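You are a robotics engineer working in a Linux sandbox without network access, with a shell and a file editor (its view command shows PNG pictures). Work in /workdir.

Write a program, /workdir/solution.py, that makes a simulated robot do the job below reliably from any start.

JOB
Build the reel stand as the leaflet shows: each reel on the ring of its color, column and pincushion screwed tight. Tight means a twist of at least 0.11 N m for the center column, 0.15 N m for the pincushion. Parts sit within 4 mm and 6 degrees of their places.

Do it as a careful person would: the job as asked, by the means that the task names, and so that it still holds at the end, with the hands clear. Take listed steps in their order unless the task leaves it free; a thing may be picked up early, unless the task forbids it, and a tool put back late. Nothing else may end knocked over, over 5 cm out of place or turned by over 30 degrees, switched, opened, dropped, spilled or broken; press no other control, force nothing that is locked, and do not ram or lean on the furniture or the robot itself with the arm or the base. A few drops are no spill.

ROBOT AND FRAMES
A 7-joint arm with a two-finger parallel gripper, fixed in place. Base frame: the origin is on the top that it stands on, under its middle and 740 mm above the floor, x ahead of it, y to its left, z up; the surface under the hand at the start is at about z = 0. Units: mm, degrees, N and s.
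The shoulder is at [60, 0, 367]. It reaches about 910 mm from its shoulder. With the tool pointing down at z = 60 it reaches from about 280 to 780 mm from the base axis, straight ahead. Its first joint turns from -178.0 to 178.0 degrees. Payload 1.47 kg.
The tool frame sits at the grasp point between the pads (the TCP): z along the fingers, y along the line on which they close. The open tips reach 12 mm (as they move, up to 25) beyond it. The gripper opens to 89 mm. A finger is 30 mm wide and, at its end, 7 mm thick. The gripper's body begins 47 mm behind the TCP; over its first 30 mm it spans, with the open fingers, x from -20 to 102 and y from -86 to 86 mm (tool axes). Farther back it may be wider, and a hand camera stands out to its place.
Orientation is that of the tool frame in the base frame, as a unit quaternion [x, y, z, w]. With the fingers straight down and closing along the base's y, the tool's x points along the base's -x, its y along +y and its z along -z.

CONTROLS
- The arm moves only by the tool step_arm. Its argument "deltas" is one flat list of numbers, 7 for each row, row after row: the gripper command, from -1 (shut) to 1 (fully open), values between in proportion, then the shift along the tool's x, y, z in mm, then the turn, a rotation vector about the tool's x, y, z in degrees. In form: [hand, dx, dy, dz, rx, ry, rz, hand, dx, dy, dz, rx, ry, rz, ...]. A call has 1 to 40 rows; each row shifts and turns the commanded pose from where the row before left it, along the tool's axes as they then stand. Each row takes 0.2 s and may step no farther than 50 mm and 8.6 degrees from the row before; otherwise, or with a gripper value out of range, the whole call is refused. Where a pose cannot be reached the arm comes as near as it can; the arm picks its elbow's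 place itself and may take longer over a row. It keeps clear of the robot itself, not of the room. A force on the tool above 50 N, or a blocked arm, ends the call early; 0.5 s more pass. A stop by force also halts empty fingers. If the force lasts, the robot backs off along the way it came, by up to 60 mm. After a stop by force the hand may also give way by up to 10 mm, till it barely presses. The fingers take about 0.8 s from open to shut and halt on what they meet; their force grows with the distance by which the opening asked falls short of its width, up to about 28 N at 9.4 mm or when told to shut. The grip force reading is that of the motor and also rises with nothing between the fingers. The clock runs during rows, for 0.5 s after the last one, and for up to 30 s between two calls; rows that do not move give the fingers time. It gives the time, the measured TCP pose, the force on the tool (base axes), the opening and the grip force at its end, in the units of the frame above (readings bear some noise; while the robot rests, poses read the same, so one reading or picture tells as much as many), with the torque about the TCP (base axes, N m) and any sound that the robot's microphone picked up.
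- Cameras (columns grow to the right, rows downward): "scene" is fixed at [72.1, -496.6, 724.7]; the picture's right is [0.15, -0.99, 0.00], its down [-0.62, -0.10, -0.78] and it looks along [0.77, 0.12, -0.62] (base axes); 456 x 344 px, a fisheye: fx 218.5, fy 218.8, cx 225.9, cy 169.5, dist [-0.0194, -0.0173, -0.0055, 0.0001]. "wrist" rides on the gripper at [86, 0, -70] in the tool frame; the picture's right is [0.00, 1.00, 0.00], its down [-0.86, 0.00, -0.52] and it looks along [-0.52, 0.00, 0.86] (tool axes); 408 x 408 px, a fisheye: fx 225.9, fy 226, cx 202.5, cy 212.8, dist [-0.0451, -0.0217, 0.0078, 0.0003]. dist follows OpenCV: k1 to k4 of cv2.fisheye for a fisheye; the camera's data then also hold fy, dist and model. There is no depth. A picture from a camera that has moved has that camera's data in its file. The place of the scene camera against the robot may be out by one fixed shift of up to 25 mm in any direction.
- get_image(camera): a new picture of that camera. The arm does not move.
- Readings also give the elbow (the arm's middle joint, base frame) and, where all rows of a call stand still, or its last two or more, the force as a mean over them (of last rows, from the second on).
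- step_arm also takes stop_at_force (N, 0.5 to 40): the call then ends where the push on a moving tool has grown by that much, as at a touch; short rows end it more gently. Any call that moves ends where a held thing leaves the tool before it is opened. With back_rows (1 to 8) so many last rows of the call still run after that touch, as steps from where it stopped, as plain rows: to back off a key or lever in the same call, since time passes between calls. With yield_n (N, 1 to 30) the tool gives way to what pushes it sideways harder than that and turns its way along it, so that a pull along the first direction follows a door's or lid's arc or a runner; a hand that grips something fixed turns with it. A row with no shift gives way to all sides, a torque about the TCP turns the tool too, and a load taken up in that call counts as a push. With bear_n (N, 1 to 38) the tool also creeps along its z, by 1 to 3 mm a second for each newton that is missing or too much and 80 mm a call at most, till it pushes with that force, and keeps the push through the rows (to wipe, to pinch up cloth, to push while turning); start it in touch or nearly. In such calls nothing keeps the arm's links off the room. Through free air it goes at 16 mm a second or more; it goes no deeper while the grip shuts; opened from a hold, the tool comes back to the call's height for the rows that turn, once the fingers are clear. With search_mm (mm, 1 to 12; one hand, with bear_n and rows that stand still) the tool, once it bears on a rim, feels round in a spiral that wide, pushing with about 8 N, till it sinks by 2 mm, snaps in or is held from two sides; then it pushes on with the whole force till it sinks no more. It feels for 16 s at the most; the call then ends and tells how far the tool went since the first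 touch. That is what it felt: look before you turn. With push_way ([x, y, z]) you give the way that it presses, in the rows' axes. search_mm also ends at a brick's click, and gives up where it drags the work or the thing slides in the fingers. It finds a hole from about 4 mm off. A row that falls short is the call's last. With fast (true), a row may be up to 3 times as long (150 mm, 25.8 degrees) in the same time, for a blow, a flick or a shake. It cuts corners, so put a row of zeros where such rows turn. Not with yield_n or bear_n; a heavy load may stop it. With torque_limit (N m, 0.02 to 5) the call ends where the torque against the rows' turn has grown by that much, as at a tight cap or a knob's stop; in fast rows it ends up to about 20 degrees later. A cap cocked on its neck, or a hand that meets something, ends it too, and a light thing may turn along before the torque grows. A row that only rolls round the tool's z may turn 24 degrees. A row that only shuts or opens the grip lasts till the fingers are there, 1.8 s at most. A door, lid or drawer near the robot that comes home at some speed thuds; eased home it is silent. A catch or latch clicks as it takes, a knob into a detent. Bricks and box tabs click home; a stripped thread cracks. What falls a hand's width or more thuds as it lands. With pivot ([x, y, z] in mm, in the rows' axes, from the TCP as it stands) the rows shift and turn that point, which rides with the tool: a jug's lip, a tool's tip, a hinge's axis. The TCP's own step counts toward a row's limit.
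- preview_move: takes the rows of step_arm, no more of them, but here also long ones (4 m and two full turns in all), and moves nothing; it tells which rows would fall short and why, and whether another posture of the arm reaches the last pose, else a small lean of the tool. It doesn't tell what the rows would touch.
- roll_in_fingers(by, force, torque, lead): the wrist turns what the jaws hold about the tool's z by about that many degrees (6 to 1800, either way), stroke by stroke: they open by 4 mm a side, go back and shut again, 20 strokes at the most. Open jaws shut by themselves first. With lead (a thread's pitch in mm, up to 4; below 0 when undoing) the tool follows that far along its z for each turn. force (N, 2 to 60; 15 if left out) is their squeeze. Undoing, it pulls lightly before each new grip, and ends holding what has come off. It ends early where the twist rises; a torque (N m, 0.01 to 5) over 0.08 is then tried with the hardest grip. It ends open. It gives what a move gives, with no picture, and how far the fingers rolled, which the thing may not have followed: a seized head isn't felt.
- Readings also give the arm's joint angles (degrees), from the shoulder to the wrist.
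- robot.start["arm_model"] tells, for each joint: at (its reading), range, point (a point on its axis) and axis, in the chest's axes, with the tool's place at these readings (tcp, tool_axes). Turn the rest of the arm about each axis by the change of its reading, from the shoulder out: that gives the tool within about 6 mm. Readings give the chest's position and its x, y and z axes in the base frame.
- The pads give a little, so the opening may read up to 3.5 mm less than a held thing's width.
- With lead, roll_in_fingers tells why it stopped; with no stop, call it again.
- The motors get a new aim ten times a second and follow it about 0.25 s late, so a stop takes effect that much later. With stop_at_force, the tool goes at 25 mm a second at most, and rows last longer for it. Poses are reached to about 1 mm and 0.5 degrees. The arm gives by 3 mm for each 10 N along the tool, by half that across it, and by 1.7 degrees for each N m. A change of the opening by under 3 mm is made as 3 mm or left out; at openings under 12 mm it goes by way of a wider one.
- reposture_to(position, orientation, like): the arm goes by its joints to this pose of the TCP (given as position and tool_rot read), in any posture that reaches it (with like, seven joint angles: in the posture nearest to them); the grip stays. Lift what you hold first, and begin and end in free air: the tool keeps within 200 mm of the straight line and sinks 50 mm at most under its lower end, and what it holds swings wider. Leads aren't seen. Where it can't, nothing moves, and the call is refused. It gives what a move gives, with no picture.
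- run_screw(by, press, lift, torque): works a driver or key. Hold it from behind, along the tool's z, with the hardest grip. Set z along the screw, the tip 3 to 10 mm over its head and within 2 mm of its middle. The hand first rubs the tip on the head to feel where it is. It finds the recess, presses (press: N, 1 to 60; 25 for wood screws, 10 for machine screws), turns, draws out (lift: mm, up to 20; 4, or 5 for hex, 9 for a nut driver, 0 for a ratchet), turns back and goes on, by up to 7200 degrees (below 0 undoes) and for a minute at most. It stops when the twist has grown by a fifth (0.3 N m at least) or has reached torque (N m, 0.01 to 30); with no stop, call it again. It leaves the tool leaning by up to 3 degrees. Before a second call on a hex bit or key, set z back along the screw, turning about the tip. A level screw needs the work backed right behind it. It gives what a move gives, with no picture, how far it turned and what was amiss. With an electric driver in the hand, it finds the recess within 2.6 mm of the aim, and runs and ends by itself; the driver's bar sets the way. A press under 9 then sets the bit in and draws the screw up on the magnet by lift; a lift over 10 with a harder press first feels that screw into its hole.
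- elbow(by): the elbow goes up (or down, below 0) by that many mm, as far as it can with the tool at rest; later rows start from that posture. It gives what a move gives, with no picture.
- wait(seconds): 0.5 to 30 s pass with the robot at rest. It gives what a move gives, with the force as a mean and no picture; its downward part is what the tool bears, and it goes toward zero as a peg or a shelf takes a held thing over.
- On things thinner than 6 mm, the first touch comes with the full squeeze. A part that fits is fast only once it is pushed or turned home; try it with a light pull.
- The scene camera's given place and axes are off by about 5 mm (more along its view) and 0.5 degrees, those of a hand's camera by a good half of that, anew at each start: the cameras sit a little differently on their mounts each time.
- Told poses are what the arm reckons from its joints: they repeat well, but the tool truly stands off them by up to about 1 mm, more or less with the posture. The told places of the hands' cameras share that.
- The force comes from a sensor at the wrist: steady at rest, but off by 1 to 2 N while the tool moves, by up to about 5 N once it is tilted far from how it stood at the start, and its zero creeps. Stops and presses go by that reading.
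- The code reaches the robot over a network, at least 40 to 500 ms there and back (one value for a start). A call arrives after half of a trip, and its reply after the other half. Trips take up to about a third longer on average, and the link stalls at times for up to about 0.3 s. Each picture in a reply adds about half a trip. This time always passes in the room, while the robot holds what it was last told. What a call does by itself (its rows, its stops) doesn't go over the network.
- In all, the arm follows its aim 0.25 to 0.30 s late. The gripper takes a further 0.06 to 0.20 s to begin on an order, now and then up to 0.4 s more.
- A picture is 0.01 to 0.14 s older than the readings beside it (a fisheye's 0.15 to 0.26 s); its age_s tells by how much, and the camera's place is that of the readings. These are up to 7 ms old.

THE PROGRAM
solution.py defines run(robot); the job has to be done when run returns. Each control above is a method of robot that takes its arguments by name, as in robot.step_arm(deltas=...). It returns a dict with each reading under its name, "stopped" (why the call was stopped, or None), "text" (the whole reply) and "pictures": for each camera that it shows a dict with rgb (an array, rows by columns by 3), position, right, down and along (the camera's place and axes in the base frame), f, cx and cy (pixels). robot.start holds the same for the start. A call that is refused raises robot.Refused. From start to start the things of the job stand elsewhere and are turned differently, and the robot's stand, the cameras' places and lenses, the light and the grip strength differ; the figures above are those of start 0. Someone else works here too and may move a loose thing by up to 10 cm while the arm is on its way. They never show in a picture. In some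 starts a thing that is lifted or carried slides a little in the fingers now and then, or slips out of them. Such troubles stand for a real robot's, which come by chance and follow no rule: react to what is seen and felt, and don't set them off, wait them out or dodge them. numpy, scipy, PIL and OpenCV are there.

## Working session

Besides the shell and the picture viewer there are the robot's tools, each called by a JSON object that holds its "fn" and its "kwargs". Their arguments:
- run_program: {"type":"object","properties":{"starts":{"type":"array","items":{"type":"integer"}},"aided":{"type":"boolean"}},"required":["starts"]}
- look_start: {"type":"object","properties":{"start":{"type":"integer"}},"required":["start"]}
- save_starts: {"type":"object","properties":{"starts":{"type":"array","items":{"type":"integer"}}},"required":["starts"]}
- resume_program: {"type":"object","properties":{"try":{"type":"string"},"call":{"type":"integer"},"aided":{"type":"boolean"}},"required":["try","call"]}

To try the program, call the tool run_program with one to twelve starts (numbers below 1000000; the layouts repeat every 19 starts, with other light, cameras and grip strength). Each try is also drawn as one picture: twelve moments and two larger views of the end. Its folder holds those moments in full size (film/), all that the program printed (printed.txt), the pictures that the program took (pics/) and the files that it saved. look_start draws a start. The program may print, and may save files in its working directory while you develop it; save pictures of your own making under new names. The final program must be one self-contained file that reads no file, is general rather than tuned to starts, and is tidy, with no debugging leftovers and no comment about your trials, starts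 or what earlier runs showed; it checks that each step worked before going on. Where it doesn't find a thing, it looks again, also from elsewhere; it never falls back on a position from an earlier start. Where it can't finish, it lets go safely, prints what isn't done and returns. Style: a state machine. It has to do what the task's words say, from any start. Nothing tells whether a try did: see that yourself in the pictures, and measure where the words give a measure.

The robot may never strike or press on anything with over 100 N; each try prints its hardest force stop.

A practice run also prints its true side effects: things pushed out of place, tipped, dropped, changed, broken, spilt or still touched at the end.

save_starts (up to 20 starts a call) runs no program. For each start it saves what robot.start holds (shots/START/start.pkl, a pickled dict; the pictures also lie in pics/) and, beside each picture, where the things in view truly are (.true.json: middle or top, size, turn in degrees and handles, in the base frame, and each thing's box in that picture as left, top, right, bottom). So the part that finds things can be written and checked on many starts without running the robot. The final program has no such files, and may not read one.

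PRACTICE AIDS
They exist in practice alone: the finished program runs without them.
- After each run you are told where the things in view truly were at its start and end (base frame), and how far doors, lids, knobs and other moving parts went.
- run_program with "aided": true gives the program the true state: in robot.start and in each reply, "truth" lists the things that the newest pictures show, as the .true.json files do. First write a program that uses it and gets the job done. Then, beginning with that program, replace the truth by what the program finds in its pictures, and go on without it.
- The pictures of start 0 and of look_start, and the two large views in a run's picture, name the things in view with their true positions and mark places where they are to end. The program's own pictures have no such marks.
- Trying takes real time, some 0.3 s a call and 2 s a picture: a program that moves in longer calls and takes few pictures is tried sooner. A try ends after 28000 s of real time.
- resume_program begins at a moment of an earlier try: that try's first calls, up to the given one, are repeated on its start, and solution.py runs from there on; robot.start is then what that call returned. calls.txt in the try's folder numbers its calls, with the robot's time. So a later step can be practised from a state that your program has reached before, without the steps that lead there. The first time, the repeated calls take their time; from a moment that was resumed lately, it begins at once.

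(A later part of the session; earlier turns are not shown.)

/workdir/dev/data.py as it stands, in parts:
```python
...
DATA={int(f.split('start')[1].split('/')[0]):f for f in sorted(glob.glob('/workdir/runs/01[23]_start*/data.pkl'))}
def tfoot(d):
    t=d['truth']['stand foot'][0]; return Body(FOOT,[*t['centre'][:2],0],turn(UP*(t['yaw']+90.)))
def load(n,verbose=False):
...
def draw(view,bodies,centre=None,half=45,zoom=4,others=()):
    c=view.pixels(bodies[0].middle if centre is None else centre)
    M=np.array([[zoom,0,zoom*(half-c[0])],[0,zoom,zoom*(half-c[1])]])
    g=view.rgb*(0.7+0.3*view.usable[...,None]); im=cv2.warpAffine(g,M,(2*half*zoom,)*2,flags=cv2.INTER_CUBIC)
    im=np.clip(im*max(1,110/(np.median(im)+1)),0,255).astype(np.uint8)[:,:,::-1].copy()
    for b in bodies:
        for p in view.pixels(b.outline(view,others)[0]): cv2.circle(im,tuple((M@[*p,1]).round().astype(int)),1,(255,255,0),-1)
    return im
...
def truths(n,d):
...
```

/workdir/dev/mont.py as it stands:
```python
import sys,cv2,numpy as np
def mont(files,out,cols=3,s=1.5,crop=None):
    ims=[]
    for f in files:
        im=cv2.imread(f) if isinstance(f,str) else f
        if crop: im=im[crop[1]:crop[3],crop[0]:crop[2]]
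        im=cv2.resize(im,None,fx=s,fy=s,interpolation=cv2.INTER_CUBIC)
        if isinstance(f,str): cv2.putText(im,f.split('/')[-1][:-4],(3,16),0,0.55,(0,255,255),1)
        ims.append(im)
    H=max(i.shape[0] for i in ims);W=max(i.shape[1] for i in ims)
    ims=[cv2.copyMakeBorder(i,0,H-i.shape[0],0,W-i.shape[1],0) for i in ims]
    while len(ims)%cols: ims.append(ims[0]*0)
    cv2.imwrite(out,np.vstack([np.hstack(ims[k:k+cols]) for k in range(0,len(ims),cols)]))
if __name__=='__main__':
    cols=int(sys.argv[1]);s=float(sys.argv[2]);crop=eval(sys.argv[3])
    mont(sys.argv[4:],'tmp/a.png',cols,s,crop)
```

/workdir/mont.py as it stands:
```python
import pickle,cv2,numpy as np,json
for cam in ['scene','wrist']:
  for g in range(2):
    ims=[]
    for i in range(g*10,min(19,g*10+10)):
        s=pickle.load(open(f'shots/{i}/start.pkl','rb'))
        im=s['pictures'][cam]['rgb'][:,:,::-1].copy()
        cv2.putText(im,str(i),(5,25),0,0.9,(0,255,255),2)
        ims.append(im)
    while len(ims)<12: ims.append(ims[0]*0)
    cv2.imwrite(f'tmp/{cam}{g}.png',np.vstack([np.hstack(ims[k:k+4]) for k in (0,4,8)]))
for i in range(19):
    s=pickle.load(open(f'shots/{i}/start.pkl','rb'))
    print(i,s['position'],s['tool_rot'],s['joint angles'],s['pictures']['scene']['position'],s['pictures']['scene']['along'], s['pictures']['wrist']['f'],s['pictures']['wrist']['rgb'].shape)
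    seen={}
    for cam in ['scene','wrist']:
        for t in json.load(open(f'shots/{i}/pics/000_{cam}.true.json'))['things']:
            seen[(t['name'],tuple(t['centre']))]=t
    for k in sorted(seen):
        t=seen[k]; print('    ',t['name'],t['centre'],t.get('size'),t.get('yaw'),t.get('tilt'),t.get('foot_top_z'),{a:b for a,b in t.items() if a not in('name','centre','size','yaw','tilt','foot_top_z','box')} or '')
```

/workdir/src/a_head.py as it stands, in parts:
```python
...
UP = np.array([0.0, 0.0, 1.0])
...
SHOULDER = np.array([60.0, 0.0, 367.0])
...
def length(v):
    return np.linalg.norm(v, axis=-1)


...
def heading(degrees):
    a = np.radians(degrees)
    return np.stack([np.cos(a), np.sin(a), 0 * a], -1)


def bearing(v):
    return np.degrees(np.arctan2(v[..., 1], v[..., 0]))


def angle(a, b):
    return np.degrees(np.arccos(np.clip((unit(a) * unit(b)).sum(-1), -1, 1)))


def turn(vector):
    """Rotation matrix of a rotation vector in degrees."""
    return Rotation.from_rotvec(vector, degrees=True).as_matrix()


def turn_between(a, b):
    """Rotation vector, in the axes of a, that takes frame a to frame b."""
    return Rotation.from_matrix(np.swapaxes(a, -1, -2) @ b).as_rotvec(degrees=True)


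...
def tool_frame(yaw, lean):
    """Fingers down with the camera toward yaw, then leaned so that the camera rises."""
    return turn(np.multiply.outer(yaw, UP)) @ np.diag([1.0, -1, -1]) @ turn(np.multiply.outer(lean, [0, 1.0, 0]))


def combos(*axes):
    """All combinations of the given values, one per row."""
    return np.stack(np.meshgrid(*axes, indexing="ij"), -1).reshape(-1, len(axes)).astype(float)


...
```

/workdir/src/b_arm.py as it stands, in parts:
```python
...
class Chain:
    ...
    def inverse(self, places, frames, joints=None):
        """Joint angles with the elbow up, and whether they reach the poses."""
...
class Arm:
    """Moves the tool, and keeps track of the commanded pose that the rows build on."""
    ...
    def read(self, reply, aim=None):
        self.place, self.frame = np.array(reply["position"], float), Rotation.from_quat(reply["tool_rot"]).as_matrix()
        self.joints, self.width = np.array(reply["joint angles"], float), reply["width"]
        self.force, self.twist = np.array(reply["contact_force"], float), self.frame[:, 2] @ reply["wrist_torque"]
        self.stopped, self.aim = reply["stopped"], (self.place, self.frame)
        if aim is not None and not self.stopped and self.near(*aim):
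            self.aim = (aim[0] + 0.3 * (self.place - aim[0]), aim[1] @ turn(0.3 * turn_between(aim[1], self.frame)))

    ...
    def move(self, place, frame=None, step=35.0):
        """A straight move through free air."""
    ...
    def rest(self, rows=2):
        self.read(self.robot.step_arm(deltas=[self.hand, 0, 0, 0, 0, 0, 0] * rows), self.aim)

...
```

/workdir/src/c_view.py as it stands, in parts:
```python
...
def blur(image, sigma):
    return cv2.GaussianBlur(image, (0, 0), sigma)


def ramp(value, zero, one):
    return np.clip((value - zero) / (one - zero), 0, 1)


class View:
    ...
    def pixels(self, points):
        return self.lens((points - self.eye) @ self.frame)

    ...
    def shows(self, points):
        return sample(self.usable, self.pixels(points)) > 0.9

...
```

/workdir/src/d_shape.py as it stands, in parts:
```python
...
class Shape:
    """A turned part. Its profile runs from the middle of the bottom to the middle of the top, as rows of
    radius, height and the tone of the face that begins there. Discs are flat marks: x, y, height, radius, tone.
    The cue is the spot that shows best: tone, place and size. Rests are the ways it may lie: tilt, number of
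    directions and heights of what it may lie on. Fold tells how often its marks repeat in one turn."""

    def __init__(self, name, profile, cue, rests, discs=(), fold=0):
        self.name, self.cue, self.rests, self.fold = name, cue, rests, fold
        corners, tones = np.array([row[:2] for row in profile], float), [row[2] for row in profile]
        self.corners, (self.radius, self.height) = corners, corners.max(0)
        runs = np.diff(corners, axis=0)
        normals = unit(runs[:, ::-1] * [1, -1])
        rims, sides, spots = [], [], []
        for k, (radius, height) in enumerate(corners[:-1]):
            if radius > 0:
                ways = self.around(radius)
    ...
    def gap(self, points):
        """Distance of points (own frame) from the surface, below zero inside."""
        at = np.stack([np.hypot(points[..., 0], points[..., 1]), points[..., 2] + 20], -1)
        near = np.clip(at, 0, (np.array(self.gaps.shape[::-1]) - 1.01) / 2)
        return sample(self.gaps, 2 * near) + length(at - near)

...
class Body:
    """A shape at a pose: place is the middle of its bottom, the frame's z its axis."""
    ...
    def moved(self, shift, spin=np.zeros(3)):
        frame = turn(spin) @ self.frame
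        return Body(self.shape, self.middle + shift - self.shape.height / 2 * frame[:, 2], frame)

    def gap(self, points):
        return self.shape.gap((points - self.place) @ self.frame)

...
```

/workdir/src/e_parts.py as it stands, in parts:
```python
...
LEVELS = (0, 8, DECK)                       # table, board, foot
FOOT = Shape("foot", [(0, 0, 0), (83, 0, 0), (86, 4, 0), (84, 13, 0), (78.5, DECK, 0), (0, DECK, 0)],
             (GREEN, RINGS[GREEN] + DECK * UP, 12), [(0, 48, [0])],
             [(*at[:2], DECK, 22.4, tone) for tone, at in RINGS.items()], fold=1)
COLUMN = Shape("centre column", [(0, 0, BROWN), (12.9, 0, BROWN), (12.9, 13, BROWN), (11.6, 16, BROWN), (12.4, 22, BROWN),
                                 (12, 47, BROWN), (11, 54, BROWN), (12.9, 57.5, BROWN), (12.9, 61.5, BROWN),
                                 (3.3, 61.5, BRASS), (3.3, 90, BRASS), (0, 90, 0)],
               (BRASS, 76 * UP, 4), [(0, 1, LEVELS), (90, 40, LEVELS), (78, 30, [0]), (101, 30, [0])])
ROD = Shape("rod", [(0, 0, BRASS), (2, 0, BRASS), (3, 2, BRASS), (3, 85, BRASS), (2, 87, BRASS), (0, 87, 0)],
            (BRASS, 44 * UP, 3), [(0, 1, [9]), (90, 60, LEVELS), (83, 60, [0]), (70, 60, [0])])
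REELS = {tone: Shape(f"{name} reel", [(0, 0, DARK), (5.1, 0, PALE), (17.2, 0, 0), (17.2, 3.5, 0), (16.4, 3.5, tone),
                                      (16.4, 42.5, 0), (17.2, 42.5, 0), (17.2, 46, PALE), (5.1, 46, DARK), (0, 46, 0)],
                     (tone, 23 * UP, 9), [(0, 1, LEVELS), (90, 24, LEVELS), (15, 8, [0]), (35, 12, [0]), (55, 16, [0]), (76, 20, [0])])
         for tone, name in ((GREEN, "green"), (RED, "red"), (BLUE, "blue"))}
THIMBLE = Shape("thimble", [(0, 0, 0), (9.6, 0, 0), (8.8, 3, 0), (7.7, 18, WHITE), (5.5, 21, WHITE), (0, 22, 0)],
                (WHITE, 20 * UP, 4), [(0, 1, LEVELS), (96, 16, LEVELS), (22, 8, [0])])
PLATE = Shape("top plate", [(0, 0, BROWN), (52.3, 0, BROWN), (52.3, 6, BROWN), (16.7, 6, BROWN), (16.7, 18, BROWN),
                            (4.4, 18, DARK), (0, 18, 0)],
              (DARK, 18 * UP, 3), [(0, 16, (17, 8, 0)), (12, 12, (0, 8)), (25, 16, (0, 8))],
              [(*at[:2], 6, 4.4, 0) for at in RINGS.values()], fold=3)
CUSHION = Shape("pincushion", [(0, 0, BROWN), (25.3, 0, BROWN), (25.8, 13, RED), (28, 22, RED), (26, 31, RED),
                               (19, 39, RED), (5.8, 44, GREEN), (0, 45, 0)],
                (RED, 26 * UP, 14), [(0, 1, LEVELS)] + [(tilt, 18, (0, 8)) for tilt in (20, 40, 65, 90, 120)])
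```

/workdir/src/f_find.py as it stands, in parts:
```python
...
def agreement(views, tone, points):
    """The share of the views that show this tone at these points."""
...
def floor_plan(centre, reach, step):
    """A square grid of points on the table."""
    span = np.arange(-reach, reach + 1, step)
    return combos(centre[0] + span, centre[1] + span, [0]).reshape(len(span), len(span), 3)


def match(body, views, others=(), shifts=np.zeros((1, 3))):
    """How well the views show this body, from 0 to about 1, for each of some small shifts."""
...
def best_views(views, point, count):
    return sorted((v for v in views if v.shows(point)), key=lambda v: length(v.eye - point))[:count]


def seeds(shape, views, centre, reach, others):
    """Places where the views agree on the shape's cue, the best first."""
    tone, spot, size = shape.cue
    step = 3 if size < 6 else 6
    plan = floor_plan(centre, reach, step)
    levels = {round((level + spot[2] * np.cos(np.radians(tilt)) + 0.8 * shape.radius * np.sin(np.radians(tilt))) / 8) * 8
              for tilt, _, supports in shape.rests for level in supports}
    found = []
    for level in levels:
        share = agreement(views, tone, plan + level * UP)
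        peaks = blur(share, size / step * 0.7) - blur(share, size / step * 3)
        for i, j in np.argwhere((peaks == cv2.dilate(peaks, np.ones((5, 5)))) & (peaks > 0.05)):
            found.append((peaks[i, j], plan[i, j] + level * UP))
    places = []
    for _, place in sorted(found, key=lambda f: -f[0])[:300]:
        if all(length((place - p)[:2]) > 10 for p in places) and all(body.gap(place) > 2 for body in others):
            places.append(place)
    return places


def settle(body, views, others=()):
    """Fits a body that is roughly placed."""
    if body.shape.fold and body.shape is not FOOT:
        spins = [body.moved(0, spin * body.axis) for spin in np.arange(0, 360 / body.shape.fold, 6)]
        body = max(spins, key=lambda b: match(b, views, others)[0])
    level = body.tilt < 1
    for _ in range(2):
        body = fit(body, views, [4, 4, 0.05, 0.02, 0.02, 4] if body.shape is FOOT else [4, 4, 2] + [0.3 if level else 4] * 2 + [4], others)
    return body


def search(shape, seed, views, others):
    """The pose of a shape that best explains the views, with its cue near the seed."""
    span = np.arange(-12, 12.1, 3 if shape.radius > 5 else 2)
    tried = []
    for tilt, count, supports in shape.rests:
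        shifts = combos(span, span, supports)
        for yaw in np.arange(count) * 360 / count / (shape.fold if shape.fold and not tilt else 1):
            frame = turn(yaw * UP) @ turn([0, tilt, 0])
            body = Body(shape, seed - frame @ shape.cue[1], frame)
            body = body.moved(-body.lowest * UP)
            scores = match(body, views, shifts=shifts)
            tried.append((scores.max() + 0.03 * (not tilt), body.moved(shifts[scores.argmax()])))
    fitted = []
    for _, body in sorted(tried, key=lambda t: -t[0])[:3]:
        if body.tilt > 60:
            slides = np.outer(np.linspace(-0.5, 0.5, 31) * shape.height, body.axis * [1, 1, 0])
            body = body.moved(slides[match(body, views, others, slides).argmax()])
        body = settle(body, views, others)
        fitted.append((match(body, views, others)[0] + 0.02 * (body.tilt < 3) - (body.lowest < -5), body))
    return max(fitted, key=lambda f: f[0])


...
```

View /workdir/tmp/a.png

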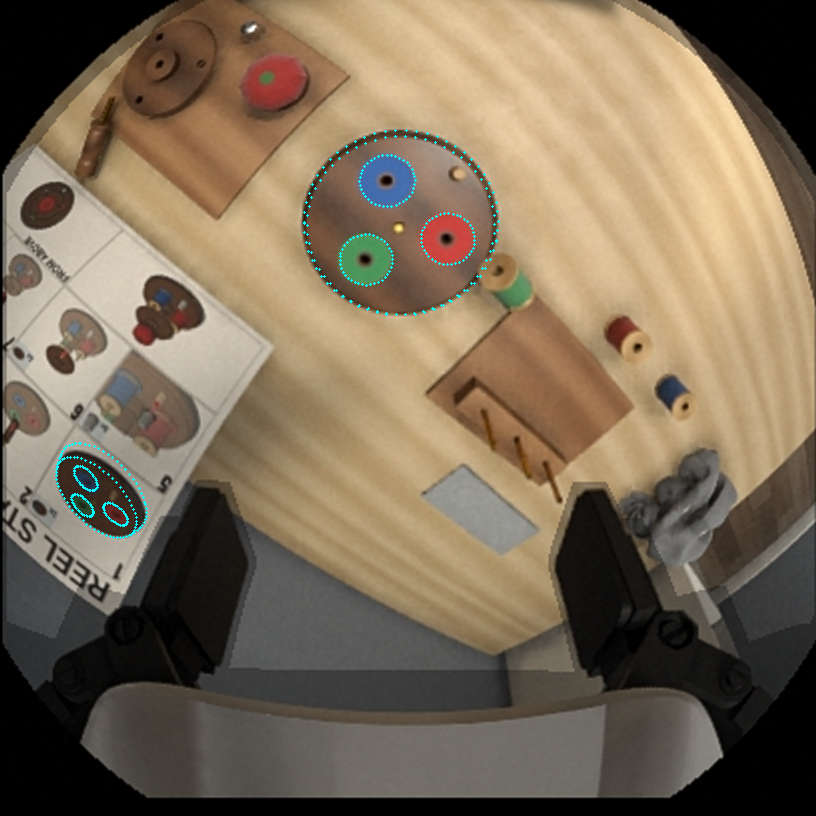

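```bash
cd /workdir && python3 - <<'E'
import re,numpy as np
for blk in re.split(r'\n(?=\d)',open('tmp/all.txt').read()):
    L=blk.split('\n'); n=L[0].split()[0]; h=eval(re.search(r'\[.*?\]',L[0]).group()); q=eval(re.findall(r'\[.*?\]',L[0])[2])
    f=[l for l in L if 'stand foot' in l]
    s=''
    if f:
        c=eval(re.search(r'\[.*?\]',f[0]).group()); s=f'{c[:2]} r{np.hypot(c[0]-60,c[1]):.0f} b{np.degrees(np.arctan2(c[1],c[0]-60)):.0f} yaw{float(f[0].split("]")[2].split()[0])+90:.0f}'
    print(n,np.round(h),f'r{np.hypot(h[0]-60,h[1]):.0f} b{np.degrees(np.arctan2(h[1],h[0]-60)):.0f}',np.round(q).astype(int),s)
E
cat > tmp/exp.py <<'E'
def run(robot):
    arm=Arm(robot); t=0
    arm.move(arm.place+UP*max(0,320-arm.place[2]))
    def rep(p,R):
        q,ok=arm.chain.inverse(p[None],R[None]); q=q[0]
        t0=robot.wait(seconds=0.5)['t']
        try: o=robot.reposture_to(position=[float(x) for x in p],orientation=[float(x) for x in Rotation.from_matrix(R).as_quat()],like=[float(x) for x in q])
        except robot.Refused as e: print('refused',e); return
        q0=arm.joints; arm.read(o); print(round(o['t']-t0,1),'dq',abs(q0-q).max().round(),(arm.place-p).round(1),turn_between(R,arm.frame).round(1),(arm.joints-q).round(),o['stopped'])
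        p0=arm.place; arm.rest(); print('   rest',(arm.place-p0).round(1))
        return o
    b=bearing(arm.place-SHOULDER)
    o=rep(SHOULDER*[1,1,0]+400*heading(b)+UP*320,tool_frame(b,0.)); print(o['text'])
    rep(SHOULDER*[1,1,0]+400*heading(b+30)+UP*320,tool_frame(b+30,0.))
    rep(SHOULDER*[1,1,0]+400*heading(b+30)+UP*320,tool_frame(b+150,0.))
    rep(SHOULDER*[1,1,0]+400*heading(b+30)+UP*320,tool_frame(b+150,40.))
    rep(SHOULDER*[1,1,0]+250*heading(b+30)+UP*320,tool_frame(b-90,20.))
    rep(SHOULDER*[1,1,0]+250*heading(b+30)+UP*325,tool_frame(b-90,20.))
    rep(SHOULDER*[1,1,0]+500*heading(b)+UP*325,tool_frame(b,-20.))
E
cat src/a_head.py src/b_arm.py tmp/exp.py > solution.py
```

```text
0 [ -35. -473.  311.] r483 b-101 [-100    3   -2  116    0   61   78] [280.0, -420.0] r474 b-62 yaw0
1 [461. -39. 266.] r403 b-6 [  79  -43  -75  133  -46   68 -150] [467.0, 71.0] r413 b10 yaw-45
2 [534.  30. 252.] r474 b4 [ -72   42   88  120  -46   67 -143] [290.0, -35.0] r233 b-9 yaw-45
3 [441. 140. 344.] r406 b20 [  96  -34  -63  126  -32   74 -133] [361.0, 35.0] r303 b7 yaw-45
4 [ 167. -332.  267.] r349 b-72 [-76 -19   4 146   2  52 106] [330.0, -280.0] r389 b-46 yaw270
5 [461. -40. 283.] r403 b-6 [  76  -39  -72  132  -40   67 -154] [325.0, -71.0] r274 b-15 yaw-45
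6 [ 148. -400.  349.] r409 b-78 [-83 -12   5 126   1  66 102] [380.0, -280.0] r425 b-41 yaw270
7 [432. 314. 298.] r487 b40 [  32    5    9  116   -1   59 -139] [396.0, 0.0] r336 b0 yaw-45
8 [476.  62. 353.] r420 b8 [  90  -36  -67  122  -34   77 -144] 
9 [ 328. -397.  296.] r479 b-56 [-54   4  -2 118   0  58 124] [330.0, -280.0] r389 b-46 yaw270
10 [477.  63. 331.] r422 b9 [  91  -36  -70  124  -35   73 -143] 
11 [ 437. -154.  333.] r407 b-22 [-59 -15  34 129   9  64 150] [361.0, 35.0] r303 b7 yaw-45
12 [ 515. -143.  249.] r477 b-17 [-123  -62   84  117   63   82  120] [280.0, -280.0] r356 b-52 yaw270
13 [ 353. -276.  328.] r403 b-43 [-50 -13   6 130   2  62 135] [380.0, -280.0] r425 b-41 yaw-90
14 [277. 242. 276.] r325 b48 [  41  -25    7  150    4   55 -135] [230.0, 230.0] r286 b54 yaw0
15 [393. 123. 354.] r355 b20 [  74  -34  -44  134  -24   74 -138] [280.0, 280.0] r356 b52 yaw0
16 [371. 291. 268.] r426 b43 [  37   -4    6  132    1   52 -137] [280.0, 280.0] r356 b52 yaw0
17 [400. 159. 274.] r375 b25 [  72  -20  -45  141  -18   55 -141] [396.0, 0.0] r336 b0 yaw-45
18 [ 501. -185.  279.] r478 b-23 [-12   5 -11 120   1  56 156] [380.0, -280.0] r425 b-41 yaw270
```

{"fn": "run_program", "kwargs": {"starts": [2], "aided": true}}

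```text
start 2: the program ran to its end; ended at 39 s after 22 calls; force stops 0; side effects: none; picture: runs/014_start2/film.png
truly, at the start (base frame, mm): brass rod middle [523.0, 127.0, 52.0], turned 45.0 degrees; cotton reel middle [513.0, 246.0, 23.0], turned 37.0 degrees; brass rod middle [488.0, 92.0, 52.0], turned 45.0 degrees; cotton reel middle [317.0, 103.0, 23.0], turned 135.0 degrees; brass rod middle [453.0, 57.0, 52.0], turned 45.0 degrees; cotton reel middle [572.0, 203.0, 23.0], turned 173.0 degrees; top plate middle [105.0, -245.0, 26.0], turned -132.0 degrees; thimble middle [86.0, -159.0, 19.0], turned 48.0 degrees; center column middle [241.0, -294.0, 13.0], turned 126.0 degrees; pincushion middle [150.0, -129.0, 31.0], turned 48.0 degrees; reel board middle [460.0, 120.0, 16.0], turned -135.0 degrees; small neck band middle [635.0, 69.0, 2.0], its own corners [[554.0, 37.0, 1.0], [600.0, -10.0, 1.0], [603.0, -11.0, 2.0], [555.0, 35.0, 3.0]], 56% lying open; stand foot middle [290.0, -35.0, 21.0], turned -135.0 degrees; grey cardigan middle [639.0, 363.0, 28.0], its own corners (two of the hem, then the upper outer ends) [[697.0, 410.0, 3.0], [633.0, 258.0, 3.0], [600.0, 326.0, 5.0], [600.0, 405.0, 2.0]], the middle of its top edge [699.0, 342.0, 2.0], 16% lying open
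truly, at the end (base frame, mm): brass rod middle [523.0, 127.0, 52.0], turned 45.0 degrees; cotton reel middle [513.0, 246.0, 23.0], turned 37.0 degrees; brass rod middle [488.0, 92.0, 52.0], turned 45.0 degrees; cotton reel middle [317.0, 103.0, 23.0], turned 135.0 degrees; brass rod middle [453.0, 57.0, 52.0], turned 45.0 degrees; cotton reel middle [572.0, 203.0, 23.0], turned 173.0 degrees; top plate middle [105.0, -245.0, 26.0], turned -132.0 degrees; thimble middle [86.0, -159.0, 19.0], turned 48.0 degrees; center column middle [241.0, -294.0, 13.0], turned 126.0 degrees; pincushion middle [150.0, -129.0, 31.0], turned 48.0 degrees; small neck band middle [635.0, 69.0, 2.0], its own corners [[554.0, 37.0, 1.0], [600.0, -10.0, 1.0], [603.0, -11.0, 2.0], [555.0, 35.0, 3.0]], 56% lying open; reel board middle [460.0, 120.0, 16.0], turned -135.0 degrees; stand foot middle [290.0, -35.0, 21.0], turned -135.0 degrees
3.7 dq 146.0 [-0.1 -0.5  0. ] [-0.1  0.2 -0.2] [-0. -0.  0.  0.  0. -0. -0.] None
   rest [0.3 0.3 0.1]
t: 6.0
position: [459.1, 24.5, 320.0]
tool_rot: [0.999, 0.033, 0.002, 0.001]
contact_force: [-0.4, 0.1, 0.0]
wrist_torque: [-0.01, -0.04, -0.01]
width: 88.9
grip_force: 0.0
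joint angles: [3.2, -12.9, 0.4, 131.8, 0.0, 60.9, -0.2]
elbow: [46.1, 0.1, 664.0]
chest position: [0.1, 0.1, 366.7]
chest axes: [[1.0, 0.0, 0.0], [0.0, 1.0, 0.0], [0.0, 0.0, 1.0]]
1.5 dq 30.0 [ 0.1  0.5 -0.1] [-0.  -0.3 -0.2] [-1.  0.  1. -0.  0.  0. -0.] None
   rest [ 0.1 -0.2 -0.1]
3.3 dq 120.0 [ 0.2  0.1 -0.4] [-0.1  0.  -0.2] [ 2. -0. -2.  0. -0. -0.  0.] None
   rest [0.1 0.  0. ]
1.5 dq 31.0 [ 0.1 -0.3  0.4] [ 0.1  0.  -0.2] [ 0.  0. -0. -0.  0.  0. -0.] None
   rest [-0.1  0.4  0.1]
6.4 dq 280.0 [ 0.  -0.7 -0.2] [-0.  -0.2 -0. ] [-1. -0.  1.  0.  1. -0. -1.] None
   rest [0.1 0.  0. ]
1.0 dq 1.0 [-0.1  0.6 -0.4] [-0.  -0.2 -0.1] [-1. -0.  1.  0.  1. -0. -1.] None
   rest [ 0.  -0.1 -0.1]
3.6 dq 136.0 [ 0.6 -0.2  0.3] [-0.1 -0.1 -0.1] [ 1.  0. -1. -0.  0.  0. -0.] None
   rest [-0.3  0.2  0.2]
```

```bash
cd /workdir && python3 - <<'E'
import re
s=open('src/f_find.py').read()
a=s.index('def seeds'); b=s.index('def settle')
s=s[:a]+'''def on_bare_top(views, points):
    """How well the views agree that these points lie on the table or on a board."""
    return np.minimum(1, agreement(views, TABLE, points) + agreement(views, BROWN, points))


def seeds(shape, views, centre, reach, others):
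    """Places where the views agree on the shape's cue, the best first."""
    tone, spot, size = shape.cue
    step = 3 if size < 6 else 6
    plan = floor_plan(centre, reach, step)
    ground = 0.2 + blur(on_bare_top(views, plan + 4 * UP), (shape.radius + 15) / step) ** 2
    levels = {round((level + spot[2] * np.cos(np.radians(tilt)) + 0.8 * shape.radius * np.sin(np.radians(tilt))) / 8) * 8
              for tilt, _, supports in shape.rests for level in supports}
    found = []
    for level in levels:
        share = agreement(views, tone, plan + level * UP)
        peaks = (blur(share, size / step * 0.7) - blur(share, size / step * 3)) * ground
        if shape is PLATE:
            holes = cv2.dilate(peaks, np.ones((2, 2)))
            peaks = blur(np.max([np.min([np.roll(holes, (-41 / step * heading(spin + k)[:2]).round().astype(int), (0, 1))
                                         for k in (0, 120, 240)], 0) for spin in range(0, 120, 5)], 0), 0.8)
        for i, j in np.argwhere((peaks == cv2.dilate(peaks, np.ones((5, 5)))) & (peaks > 0.02)):
            found.append((peaks[i, j], plan[i, j] + level * UP))
    places = []
    for _, place in sorted(found, key=lambda f: -f[0])[:300]:
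        if all(length((place - p)[:2]) > 10 for p in places) and all(body.gap(place) > 2 for body in others):
            places.append(place)
    return places


'''+s[b:]
a=s.index('def search')
s=s[:a]+'''def search(shape, seed, views, others, rests):
    """The pose of a shape that best explains the views, with its cue near the seed, and its score."""
    span = np.arange(-12, 12.1, 3 if shape.radius > 5 else 2)
    tried = []
    for tilt, count, supports in rests:
        shifts = combos(span, span, supports)
        for yaw in np.arange(count) * 360 / count / (shape.fold if shape.fold and not tilt else 1):
            frame = turn(yaw * UP) @ turn([0, tilt, 0])
            body = Body(shape, seed - frame @ shape.cue[1], frame)
            body = body.moved(-body.lowest * UP)
            scores = match(body, views, shifts=shifts)
            tried.append((scores.max() + 0.03 * (not tilt), body.moved(shifts[scores.argmax()])))
    fitted = []
    for _, body in sorted(tried, key=lambda t: -t[0])[:3]:
        if body.tilt > 60:
            slides = np.outer(np.linspace(-0.5, 0.5, 31) * shape.height, body.axis * [1, 1, 0])
            body = body.moved(slides[match(body, views, others, slides).argmax()])
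        body = settle(body, views, others)
        around = body.middle * [1, 1, 0] + 4 * UP + (shape.radius + 22) * heading(np.arange(0, 360, 15))
        doubt = (body.lowest < -5) + 0.02 * (body.tilt > 3) + 0.3 * ramp(on_bare_top(views, around).mean(), 0.4, 0.1)
        fitted.append((match(body, views, others)[0] - doubt, body))
    return max(fitted, key=lambda f: f[0])


def find(shape, views, centre, reach, others=(), wanted=1):
    """The best matches of a shape within reach of a centre, with their scores. Its usual way to lie is tried first."""
    places, found = seeds(shape, views, centre, reach, others)[:4 + 3 * wanted], []
    for rests in (shape.rests[:1], shape.rests):
        for seed in places:
            sure = [body for score, body in found if score > shape.sure]
            if len(sure) < wanted and all(body.gap(seed) > 8 for body in sure):
                score, body = search(shape, seed, best_views(views, seed, 4), others, rests)
                if all(other.gap(body.middle) > 0 for other in others):
                    found.append((score, body))
    found.sort(key=lambda f: -f[0])
    return [f for k, f in enumerate(found) if all(f[1].gap(better.middle) > 3 for _, better in found[:k])]


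def find_leaflet(views, centre):
    """How well a leaning sheet of the leaflet's size fits the views, the middle of its front edge and its heading."""
    plan = floor_plan(centre, 760, 8)
    paper = np.dstack([agreement(views, WHITE, plan + h * UP) - 2 * agreement(views, TABLE, plan + h * UP)
                       for h in range(0, 241, 40)])
    middle, found = len(plan) // 2, []
    for yaw in np.arange(0, 360, 1.5):
        turned = cv2.warpAffine(paper, cv2.getRotationMatrix2D((middle, middle), -yaw, 1), paper.shape[:2])
        strip, end = cv2.blur(turned, (51, 1)), cv2.blur(turned, (5, 1))
        sheet = np.mean([np.roll(strip[..., k], -max(3 * k, 2), 0) for k in (0, *range(7))], 0)
        front = np.mean([np.roll(strip[..., 0], k, 0) for k in (1, 3)], 0)
        sides = np.mean([np.roll(end[..., k], (-3 * k, side), (0, 1)) for k in range(4) for side in (-29, 29)], 0)
        score = sheet - 2 * np.maximum(0.3 - sheet, 0) - 0.2 * front - 0.24 * sides
        i, j = np.unravel_index(score.argmax(), score.shape)
        found.append((score[i, j], plan[middle, middle] + turn(yaw * UP) @ [8 * (i - middle), 8 * (j - middle), 0], yaw))
    return max(found, key=lambda f: f[0])
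'''
open('src/f_find.py','w').write(s)
s=open('src/d_shape.py').read()
s=s.replace('''    directions and heights of what it may lie on. Fold tells how often its marks repeat in one turn."""

    def __init__(self, name, profile, cue, rests, discs=(), fold=0):
        self.name, self.cue, self.rests, self.fold = name, cue, rests, fold''','''    directions and heights of what it may lie on. A match above sure needs no second guess. Fold tells how often
    its marks repeat in one turn."""

    def __init__(self, name, profile, cue, rests, sure, discs=(), fold=0):
        self.name, self.cue, self.rests, self.sure, self.fold = name, cue, rests, sure, fold''')
open('src/d_shape.py','w').write(s)
s=open('src/e_parts.py').read()
s=s.replace("[(0, 48, [0])],\n","[(0, 48, [0])], 0.8,\n")
s=s.replace("[(0, 1, LEVELS), (90, 40, LEVELS), (78, 30, [0]), (101, 30, [0])])","[(90, 40, LEVELS), (0, 1, LEVELS), (78, 30, [0]), (101, 30, [0])], 0.7)")
s=s.replace("(83, 60, [0]), (70, 60, [0])])","(83, 60, [0]), (70, 60, [0])], 0.42)")
s=s.replace("(55, 16, [0]), (76, 20, [0])])","(55, 16, [0]), (76, 20, [0])], 0.75)")
s=s.replace("(22, 8, [0])])","(22, 8, [0])], 0.63)")
s=s.replace("(DARK, 18 * UP, 3), [(0, 16, (17, 8, 0)), (12, 12, (0, 8)), (25, 16, (0, 8))],","(DARK, 6 * UP, 3), [(0, 8, (17, 8, 0)), (12, 12, (0, 8)), (25, 16, (0, 8))], 0.75,")
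s=s.replace("for tilt in (20, 40, 65, 90, 120)])","for tilt in (20, 40, 65, 90, 120)], 0.8)")
open('src/e_parts.py','w').write(s)
E
cat > tmp/t1.py <<'E'
import sys; sys.path.insert(0,'dev')
from data import *
for n in [int(a) for a in sys.argv[1:]] or DATA:
    d=load(n); foot=tfoot(d); t0=time.time(); TV=truths(n,d); T=[b for b,_ in TV]
    vs=[v for v in d['views'] if v.tag in('high','survey','foot')]
    known=[foot]; line=f'{n}'; l2='   close'
    def fmt(s,b,sh):
        tb=min([x for x in T if x.shape is sh] or [foot],key=lambda x:length(x.middle-b.middle)); a=angle(b.axis,tb.axis)
        if 'reel' in sh.name or sh is ROD: a=min(a,180-a)
        return f' {s:.2f}/{length(b.middle-tb.middle):.0f}/{a:.0f}'
    for sh in (CUSHION,PLATE,*REELS.values(),ROD,COLUMN,THIMBLE):
        t0=time.time(); w=3 if sh is ROD else 1; r=find(sh,vs,foot.place,500,known,w)
        line+=f' {sh.name[:3]}'+''.join(fmt(s,b,sh) for s,b in r[:w+1])+f' t{time.time()-t0:.0f};'
        tv=[(b,v) for b,v in TV if b.shape is sh]
        if tv:
            b,v=tv[0]; r2=find(sh,v,b.middle,110,known,1); l2+=f' {sh.name[:3]}'+''.join(fmt(s,b,sh) for s,b in r2[:2])+';'
        known+=[b for s,b in r[:w]]
    print(line+'\n'+l2,flush=True)
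E
export OMP_NUM_THREADS=1 OPENBLAS_NUM_THREADS=1; time (python3 tmp/t1.py 40 50 39 41 42 43 45 > tmp/o1.txt & python3 tmp/t1.py 47 49 51 52 53 55 57 > tmp/o2.txt; wait); cat tmp/o1.txt tmp/o2.txt
```

```text
40 pin 0.81/4/0 t0; top 0.73/1/0 0.36/617/6 t13; gre 0.79/2/0 t0; red 0.79/1/0 t0; blu 0.77/1/0 t0; rod 0.55/2/0 0.43/1/0 0.41/1/0 0.16/445/0 t1; cen 0.69/1/173 0.36/25/171 t9; thi 0.62/2/20 0.61/690/93 t2;
   close pin 0.78/7/0 0.38/166/62; top 0.87/0/0; gre 0.85/0/0; red 0.85/0/0; blu 0.79/0/0; rod 0.66/1/0; cen 0.82/2/172; thi 0.62/5/0 0.50/124/18;
50 pin 0.87/1/0 t0; top 0.85/0/0 t1; gre 0.74/0/0 0.43/206/40 t4; red 0.89/1/0 t0; blu 0.86/0/0 t0; rod 0.58/0/0 0.54/1/0 0.52/0/0 0.10/186/0 t1; cen 0.82/0/0 t1; thi 0.68/3/0 t1;
   close pin 0.93/1/0; top 0.90/0/0; gre 0.82/0/0; red 0.91/0/0; blu 0.83/0/0; rod 0.72/0/0; cen 0.85/0/0; thi 0.75/2/0;
39 pin 0.87/2/0 t0; top 0.89/0/0 t1; gre 0.80/0/1 0.35/304/0 t0; red 0.83/0/0 t0; blu 0.87/1/2 0.36/385/13 t1; rod 0.60/0/0 0.59/0/0 0.52/0/0 0.10/423/0 t1; cen 0.80/1/0 t1; thi 0.66/1/0 t1;
   close pin 0.93/1/0; top 0.91/0/0; gre 0.90/0/0 0.29/27/0; red 0.90/0/0; blu 0.87/0/0; rod 0.72/0/0; cen 0.86/0/0; thi 0.72/1/0;
41 pin 0.86/2/0 t0; top 0.84/1/0 t1; gre 0.87/1/1 t0; red 0.88/1/0 t0; blu 0.76/1/0 t0; rod 0.55/1/0 0.52/0/0 0.47/0/0 0.23/297/0 t1; cen 0.75/1/0 t1; thi 0.57/374/0 0.55/238/23 t2;
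   close pin 0.85/1/0; top 0.88/0/0; gre 0.88/0/0; red 0.91/0/0; blu 0.85/0/0; rod 0.68/0/0; cen 0.78/0/0; thi 0.79/1/0;
42 pin 0.87/2/0 t0; top 0.83/0/0 t1; gre 0.87/0/0 0.35/135/0 t0; red 0.83/1/0 t0; blu 0.77/1/3 0.47/30/90 t1; rod 0.50/0/0 0.47/0/0 0.44/1/0 0.19/330/0 t1; cen 0.76/1/176 t1; thi 0.70/3/0 t1;
   close pin 0.93/1/0; top 0.92/0/0; gre 0.85/0/0 0.55/132/0; red 0.89/0/0; blu 0.77/0/0; rod 0.65/1/0; cen 0.75/2/176; thi 0.76/2/0;
43 pin 0.89/1/0 t0; top 0.81/1/0 t1; gre 0.73/3/6 0.47/308/46 t4; red 0.86/0/2 0.39/680/14 t1; blu 0.77/0/0 t0; rod 0.46/1/0 0.46/1/0 0.46/1/0 t1; cen 0.64/2/175 0.37/19/171 t8; thi 0.71/2/0 t1;
   close pin 0.83/3/0; top 0.89/0/0; gre 0.86/0/0 0.42/30/85; red 0.84/0/0; blu 0.86/0/0; rod 0.71/1/0; cen 0.76/1/178; thi 0.68/2/0;
45 pin 0.89/1/0 t0; top 0.83/0/0 t1; gre 0.86/0/1 0.34/132/53 t1; red 0.90/0/0 t0; blu 0.80/1/0 t0; rod 0.61/0/0 0.58/1/0 0.54/1/0 t1; cen 0.75/333/82 t1; thi 0.67/2/0 t1;
   close pin 0.87/2/0; top 0.90/0/0; gre 0.84/0/0 0.57/120/53; red 0.93/0/0; blu 0.87/0/0; rod 0.70/1/0; thi 0.71/2/0;
47 pin 0.89/1/0 t0; top 0.84/1/0 t1; gre 0.78/1/2 0.33/239/90 t1; red 0.88/1/0 t0; blu 0.81/1/1 t0; rod 0.65/1/0 0.61/0/0 0.57/1/0 t1; cen 0.76/0/0 t1; thi 0.68/3/0 t1;
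   close pin 0.93/1/0; top 0.92/0/0; gre 0.82/0/0; red 0.90/0/0; blu 0.89/0/0; rod 0.71/0/0; cen 0.75/0/0; thi 0.74/3/0;
49 pin 0.87/3/0 t0; top 0.87/1/0 t1; gre 0.77/1/3 0.50/334/59 t2; red 0.85/1/0 t0; blu 0.80/1/0 0.36/287/14 t1; rod 0.54/0/0 0.53/0/0 0.53/0/0 0.14/469/0 t1; cen 0.77/1/1 t1; thi 0.57/523/19 0.56/685/21 t2;
   close pin 0.94/2/0; top 0.91/0/0; gre 0.89/0/0; red 0.91/0/0; blu 0.87/0/0; rod 0.72/0/0; cen 0.80/0/0; thi 0.81/9/0;
51 pin 0.89/1/0 t0; top 0.85/1/0 t1; gre 0.81/1/1 0.40/30/90 t1; red 0.83/1/0 t0; blu 0.76/0/1 t0; rod 0.60/1/0 0.58/1/0 0.58/1/0 0.12/348/0 t1; cen 0.80/0/0 t1; thi 0.68/1/0 t1;
   close pin 0.94/1/0; top 0.94/0/0; gre 0.79/0/0 0.58/139/90; red 0.92/0/0; blu 0.85/0/0; rod 0.73/0/0; cen 0.77/0/0; thi 0.75/2/0;
52 pin 0.74/4/5 0.49/368/104 t4; top 0.76/1/0 t1; gre 0.91/0/1 t0; red 0.84/1/0 t0; blu 0.82/1/3 0.36/394/90 t1; rod 0.49/1/0 0.44/0/0 0.43/0/0 0.17/461/0 t1; cen 0.70/1/178 0.38/19/175 t9; thi 0.66/3/0 t1;
   close pin 0.74/4/5 0.29/92/57; top 0.88/0/0; gre 0.82/0/0; red 0.88/0/0; blu 0.79/0/0; rod 0.73/0/0; cen 0.81/1/178; thi 0.85/19/0;
53 pin 0.82/2/0 t0; top 0.73/2/0 0.36/93/0 t9; gre 0.76/1/2 0.46/32/89 t1; red 0.80/1/0 t0; blu 0.81/1/2 0.24/446/15 t1; rod 0.46/465/89 0.44/0/0 0.42/1/0 0.39/1/0 t9; cen 0.66/2/151 0.26/347/72 t8; thi 0.65/3/0 t1;
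   close pin 0.81/3/0; top 0.87/0/0; gre 0.80/0/0 0.40/112/89; red 0.84/0/0; blu 0.84/0/0; rod 0.67/2/0; cen 0.67/3/152 0.17/97/111; thi 0.70/2/0;
55 pin 0.86/3/0 t0; top 0.82/1/0 t1; gre 0.75/2/2 0.34/331/16 t1; red 0.87/1/0 t0; blu 0.81/1/0 t0; rod 0.62/1/0 0.52/1/0 0.51/1/0 t1; cen 0.72/1/1 t1; thi 0.64/3/0 t1;
   close pin 0.87/2/0; top 0.91/0/0; gre 0.87/0/0; red 0.87/0/0; blu 0.84/0/0; rod 0.66/0/0; cen 0.79/0/0; thi 0.68/3/0;
57 pin 0.88/2/0 t0; top 0.83/0/0 t1; gre 0.89/1/0 t0; red 0.86/1/0 t0; blu 0.82/0/0 t0; rod 0.58/1/0 0.55/1/0 0.49/1/0 0.14/283/0 t1; cen 0.79/1/178 t1; thi 0.65/1/0 t1;
   close pin 0.91/2/0; top 0.92/0/0; gre 0.87/0/1; red 0.90/0/1; blu 0.93/0/0; rod 0.70/0/0; cen 0.81/1/178; thi 0.73/2/0;
real	1m43.857s
user	3m13.565s
sys	0m2.701s
```

```bash
cd /workdir && cat > tmp/v1.py <<'E'
import sys; sys.path.insert(0,'dev')
from data import *
ims=[]
for n,sh in ((40,THIMBLE),(49,THIMBLE),(52,THIMBLE),(57,THIMBLE),(40,CUSHION),(52,CUSHION),(57,CUSHION),(53,COLUMN)):
    d=load(n); b,v=[(b,v) for b,v in truths(n,d) if b.shape is sh][0]
    s,f=find(sh,v,b.middle,110,[tfoot(d)])[0]; t=d['truth'][{'thimble':'thimble','pincushion':'pincushion','centre column':'center column'}[sh.name]][0]
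    print(n,sh.name,f.middle,f.tilt.round(),t['centre'],t['tilt'],t['yaw'],bearing(f.axis).round())
    h,z=(22,6) if sh is THIMBLE else (66,2)
    ims+=[draw(x,[f],half=h,zoom=z) for x in v]
mont(ims,'tmp/a.png',6,1.0)
E
export OMP_NUM_THREADS=1; python3 tmp/v1.py
```

```text
40 thimble [  85.78 -161.27   23.31] 0.0 [86.0, -159.0, 19.0] 0 48.0 76.0
49 thimble [156.31 -88.13  10.01] 0.0 [153.0, -89.0, 19.0] 0 53.0 42.0
52 thimble [179.78  -4.25  37.54] 0.0 [178.0, -5.0, 19.0] 0 90.0 34.0
57 thimble [ 221.3  -653.11   21.36] 0.0 [220.0, -653.0, 19.0] 0 85.0 -149.0
40 pincushion [ 150.23 -128.54   24.37] 0.0 [150.0, -129.0, 31.0] 0 48.0 18.0
52 pincushion [360.55  84.76  30.98] 42.0 [357.0, 86.0, 28.0] 40 11.0 -13.0
57 pincushion [ 253.88 -590.73   33.51] 0.0 [253.0, -590.0, 31.0] 0 85.0 -91.0
53 centre column [307.3  179.37  14.62] 98.0 [307.0, 180.0, 15.0] 99 -68.0 47.0
```

View /workdir/tmp/a.png

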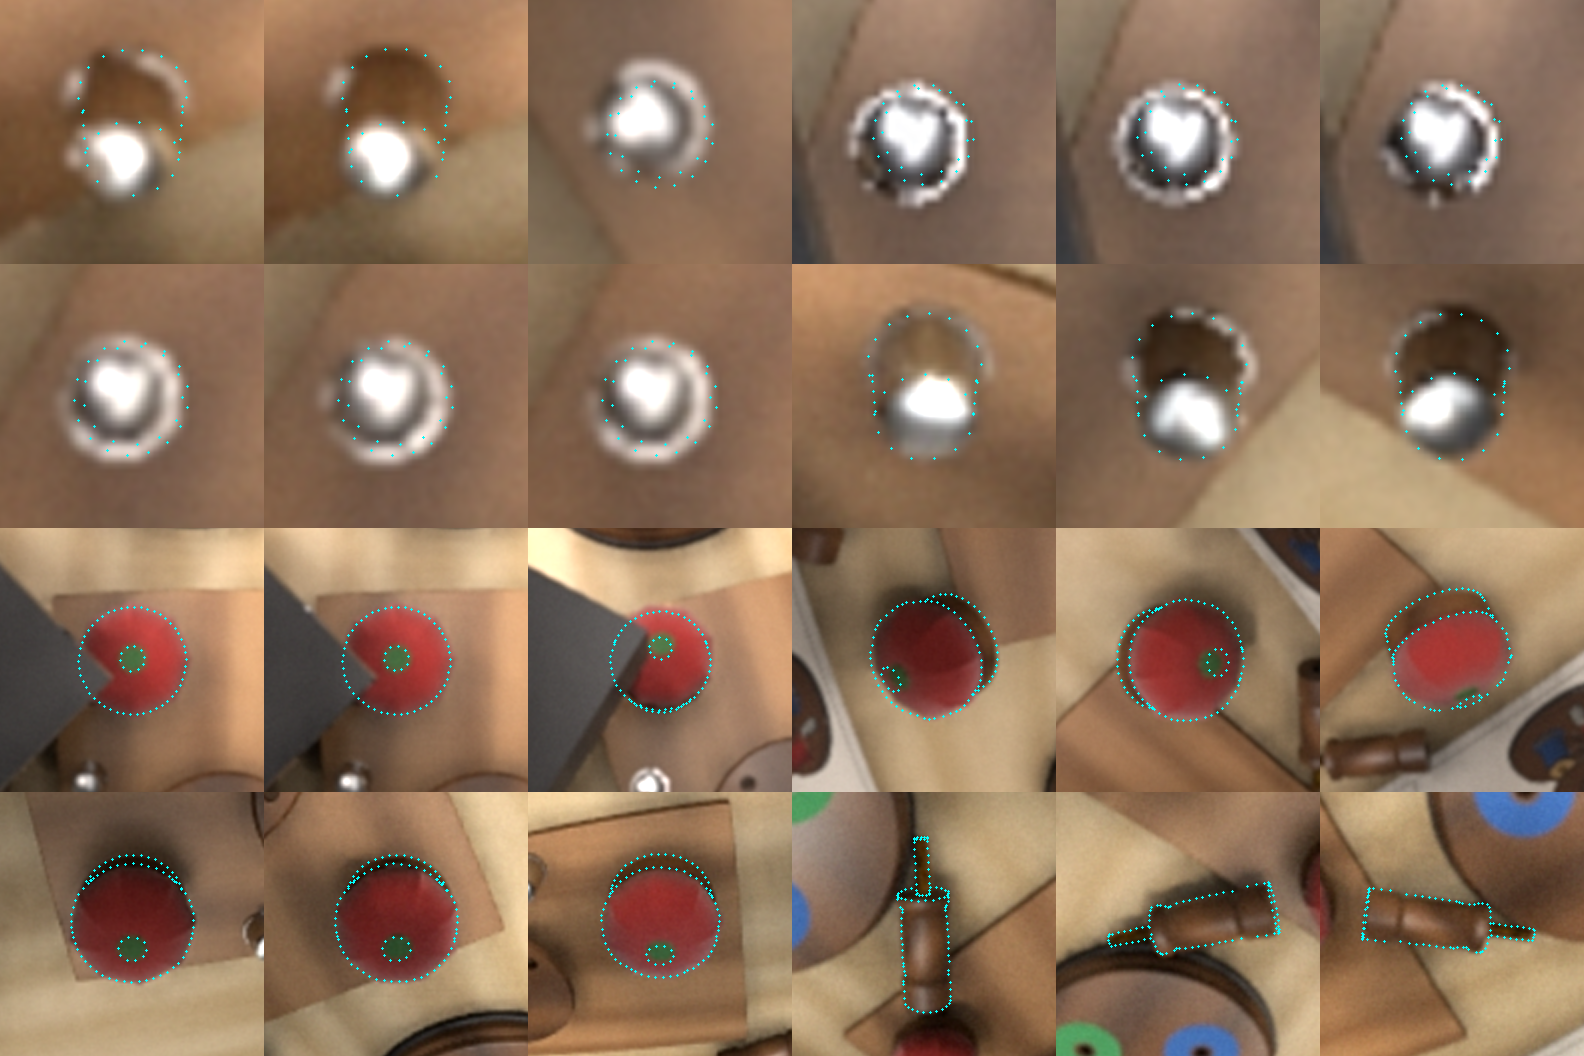

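```bash
cd /workdir && cat > tmp/v1.py <<'E'
import sys; sys.path.insert(0,'dev')
from data import *
d=load(40); ims=[]
c=np.array([137,-131,50.])
vs=[v for v in d['views'] if v.shows(c)]
vs.sort(key=lambda v:-angle(v.eye-c,UP)+length(v.eye-c)/12)
for v in vs[:12]:
    z=length(v.eye-c)/130; h=int(130/z)
    im=draw(v,[],centre=c,half=h,zoom=3); im=(255*(im/255.)**0.6).astype(np.uint8); cc=v.pixels(c)
    for p in ([137,-131,100],[137,-131,0]):
        cv2.circle(im,tuple(((v.pixels(np.array(p,float))-cc+h)*3).round().astype(int)),3,(255,255,0),-1)
    im=cv2.resize(im,(390,390)); cv2.putText(im,str(v.eye.round()),(3,16),0,.55,(0,255,255),1); ims.append(im)
mont(ims,'tmp/a.png',4,1.0)
E
export OMP_NUM_THREADS=1; python3 tmp/v1.py
```

```text
(no output)
```

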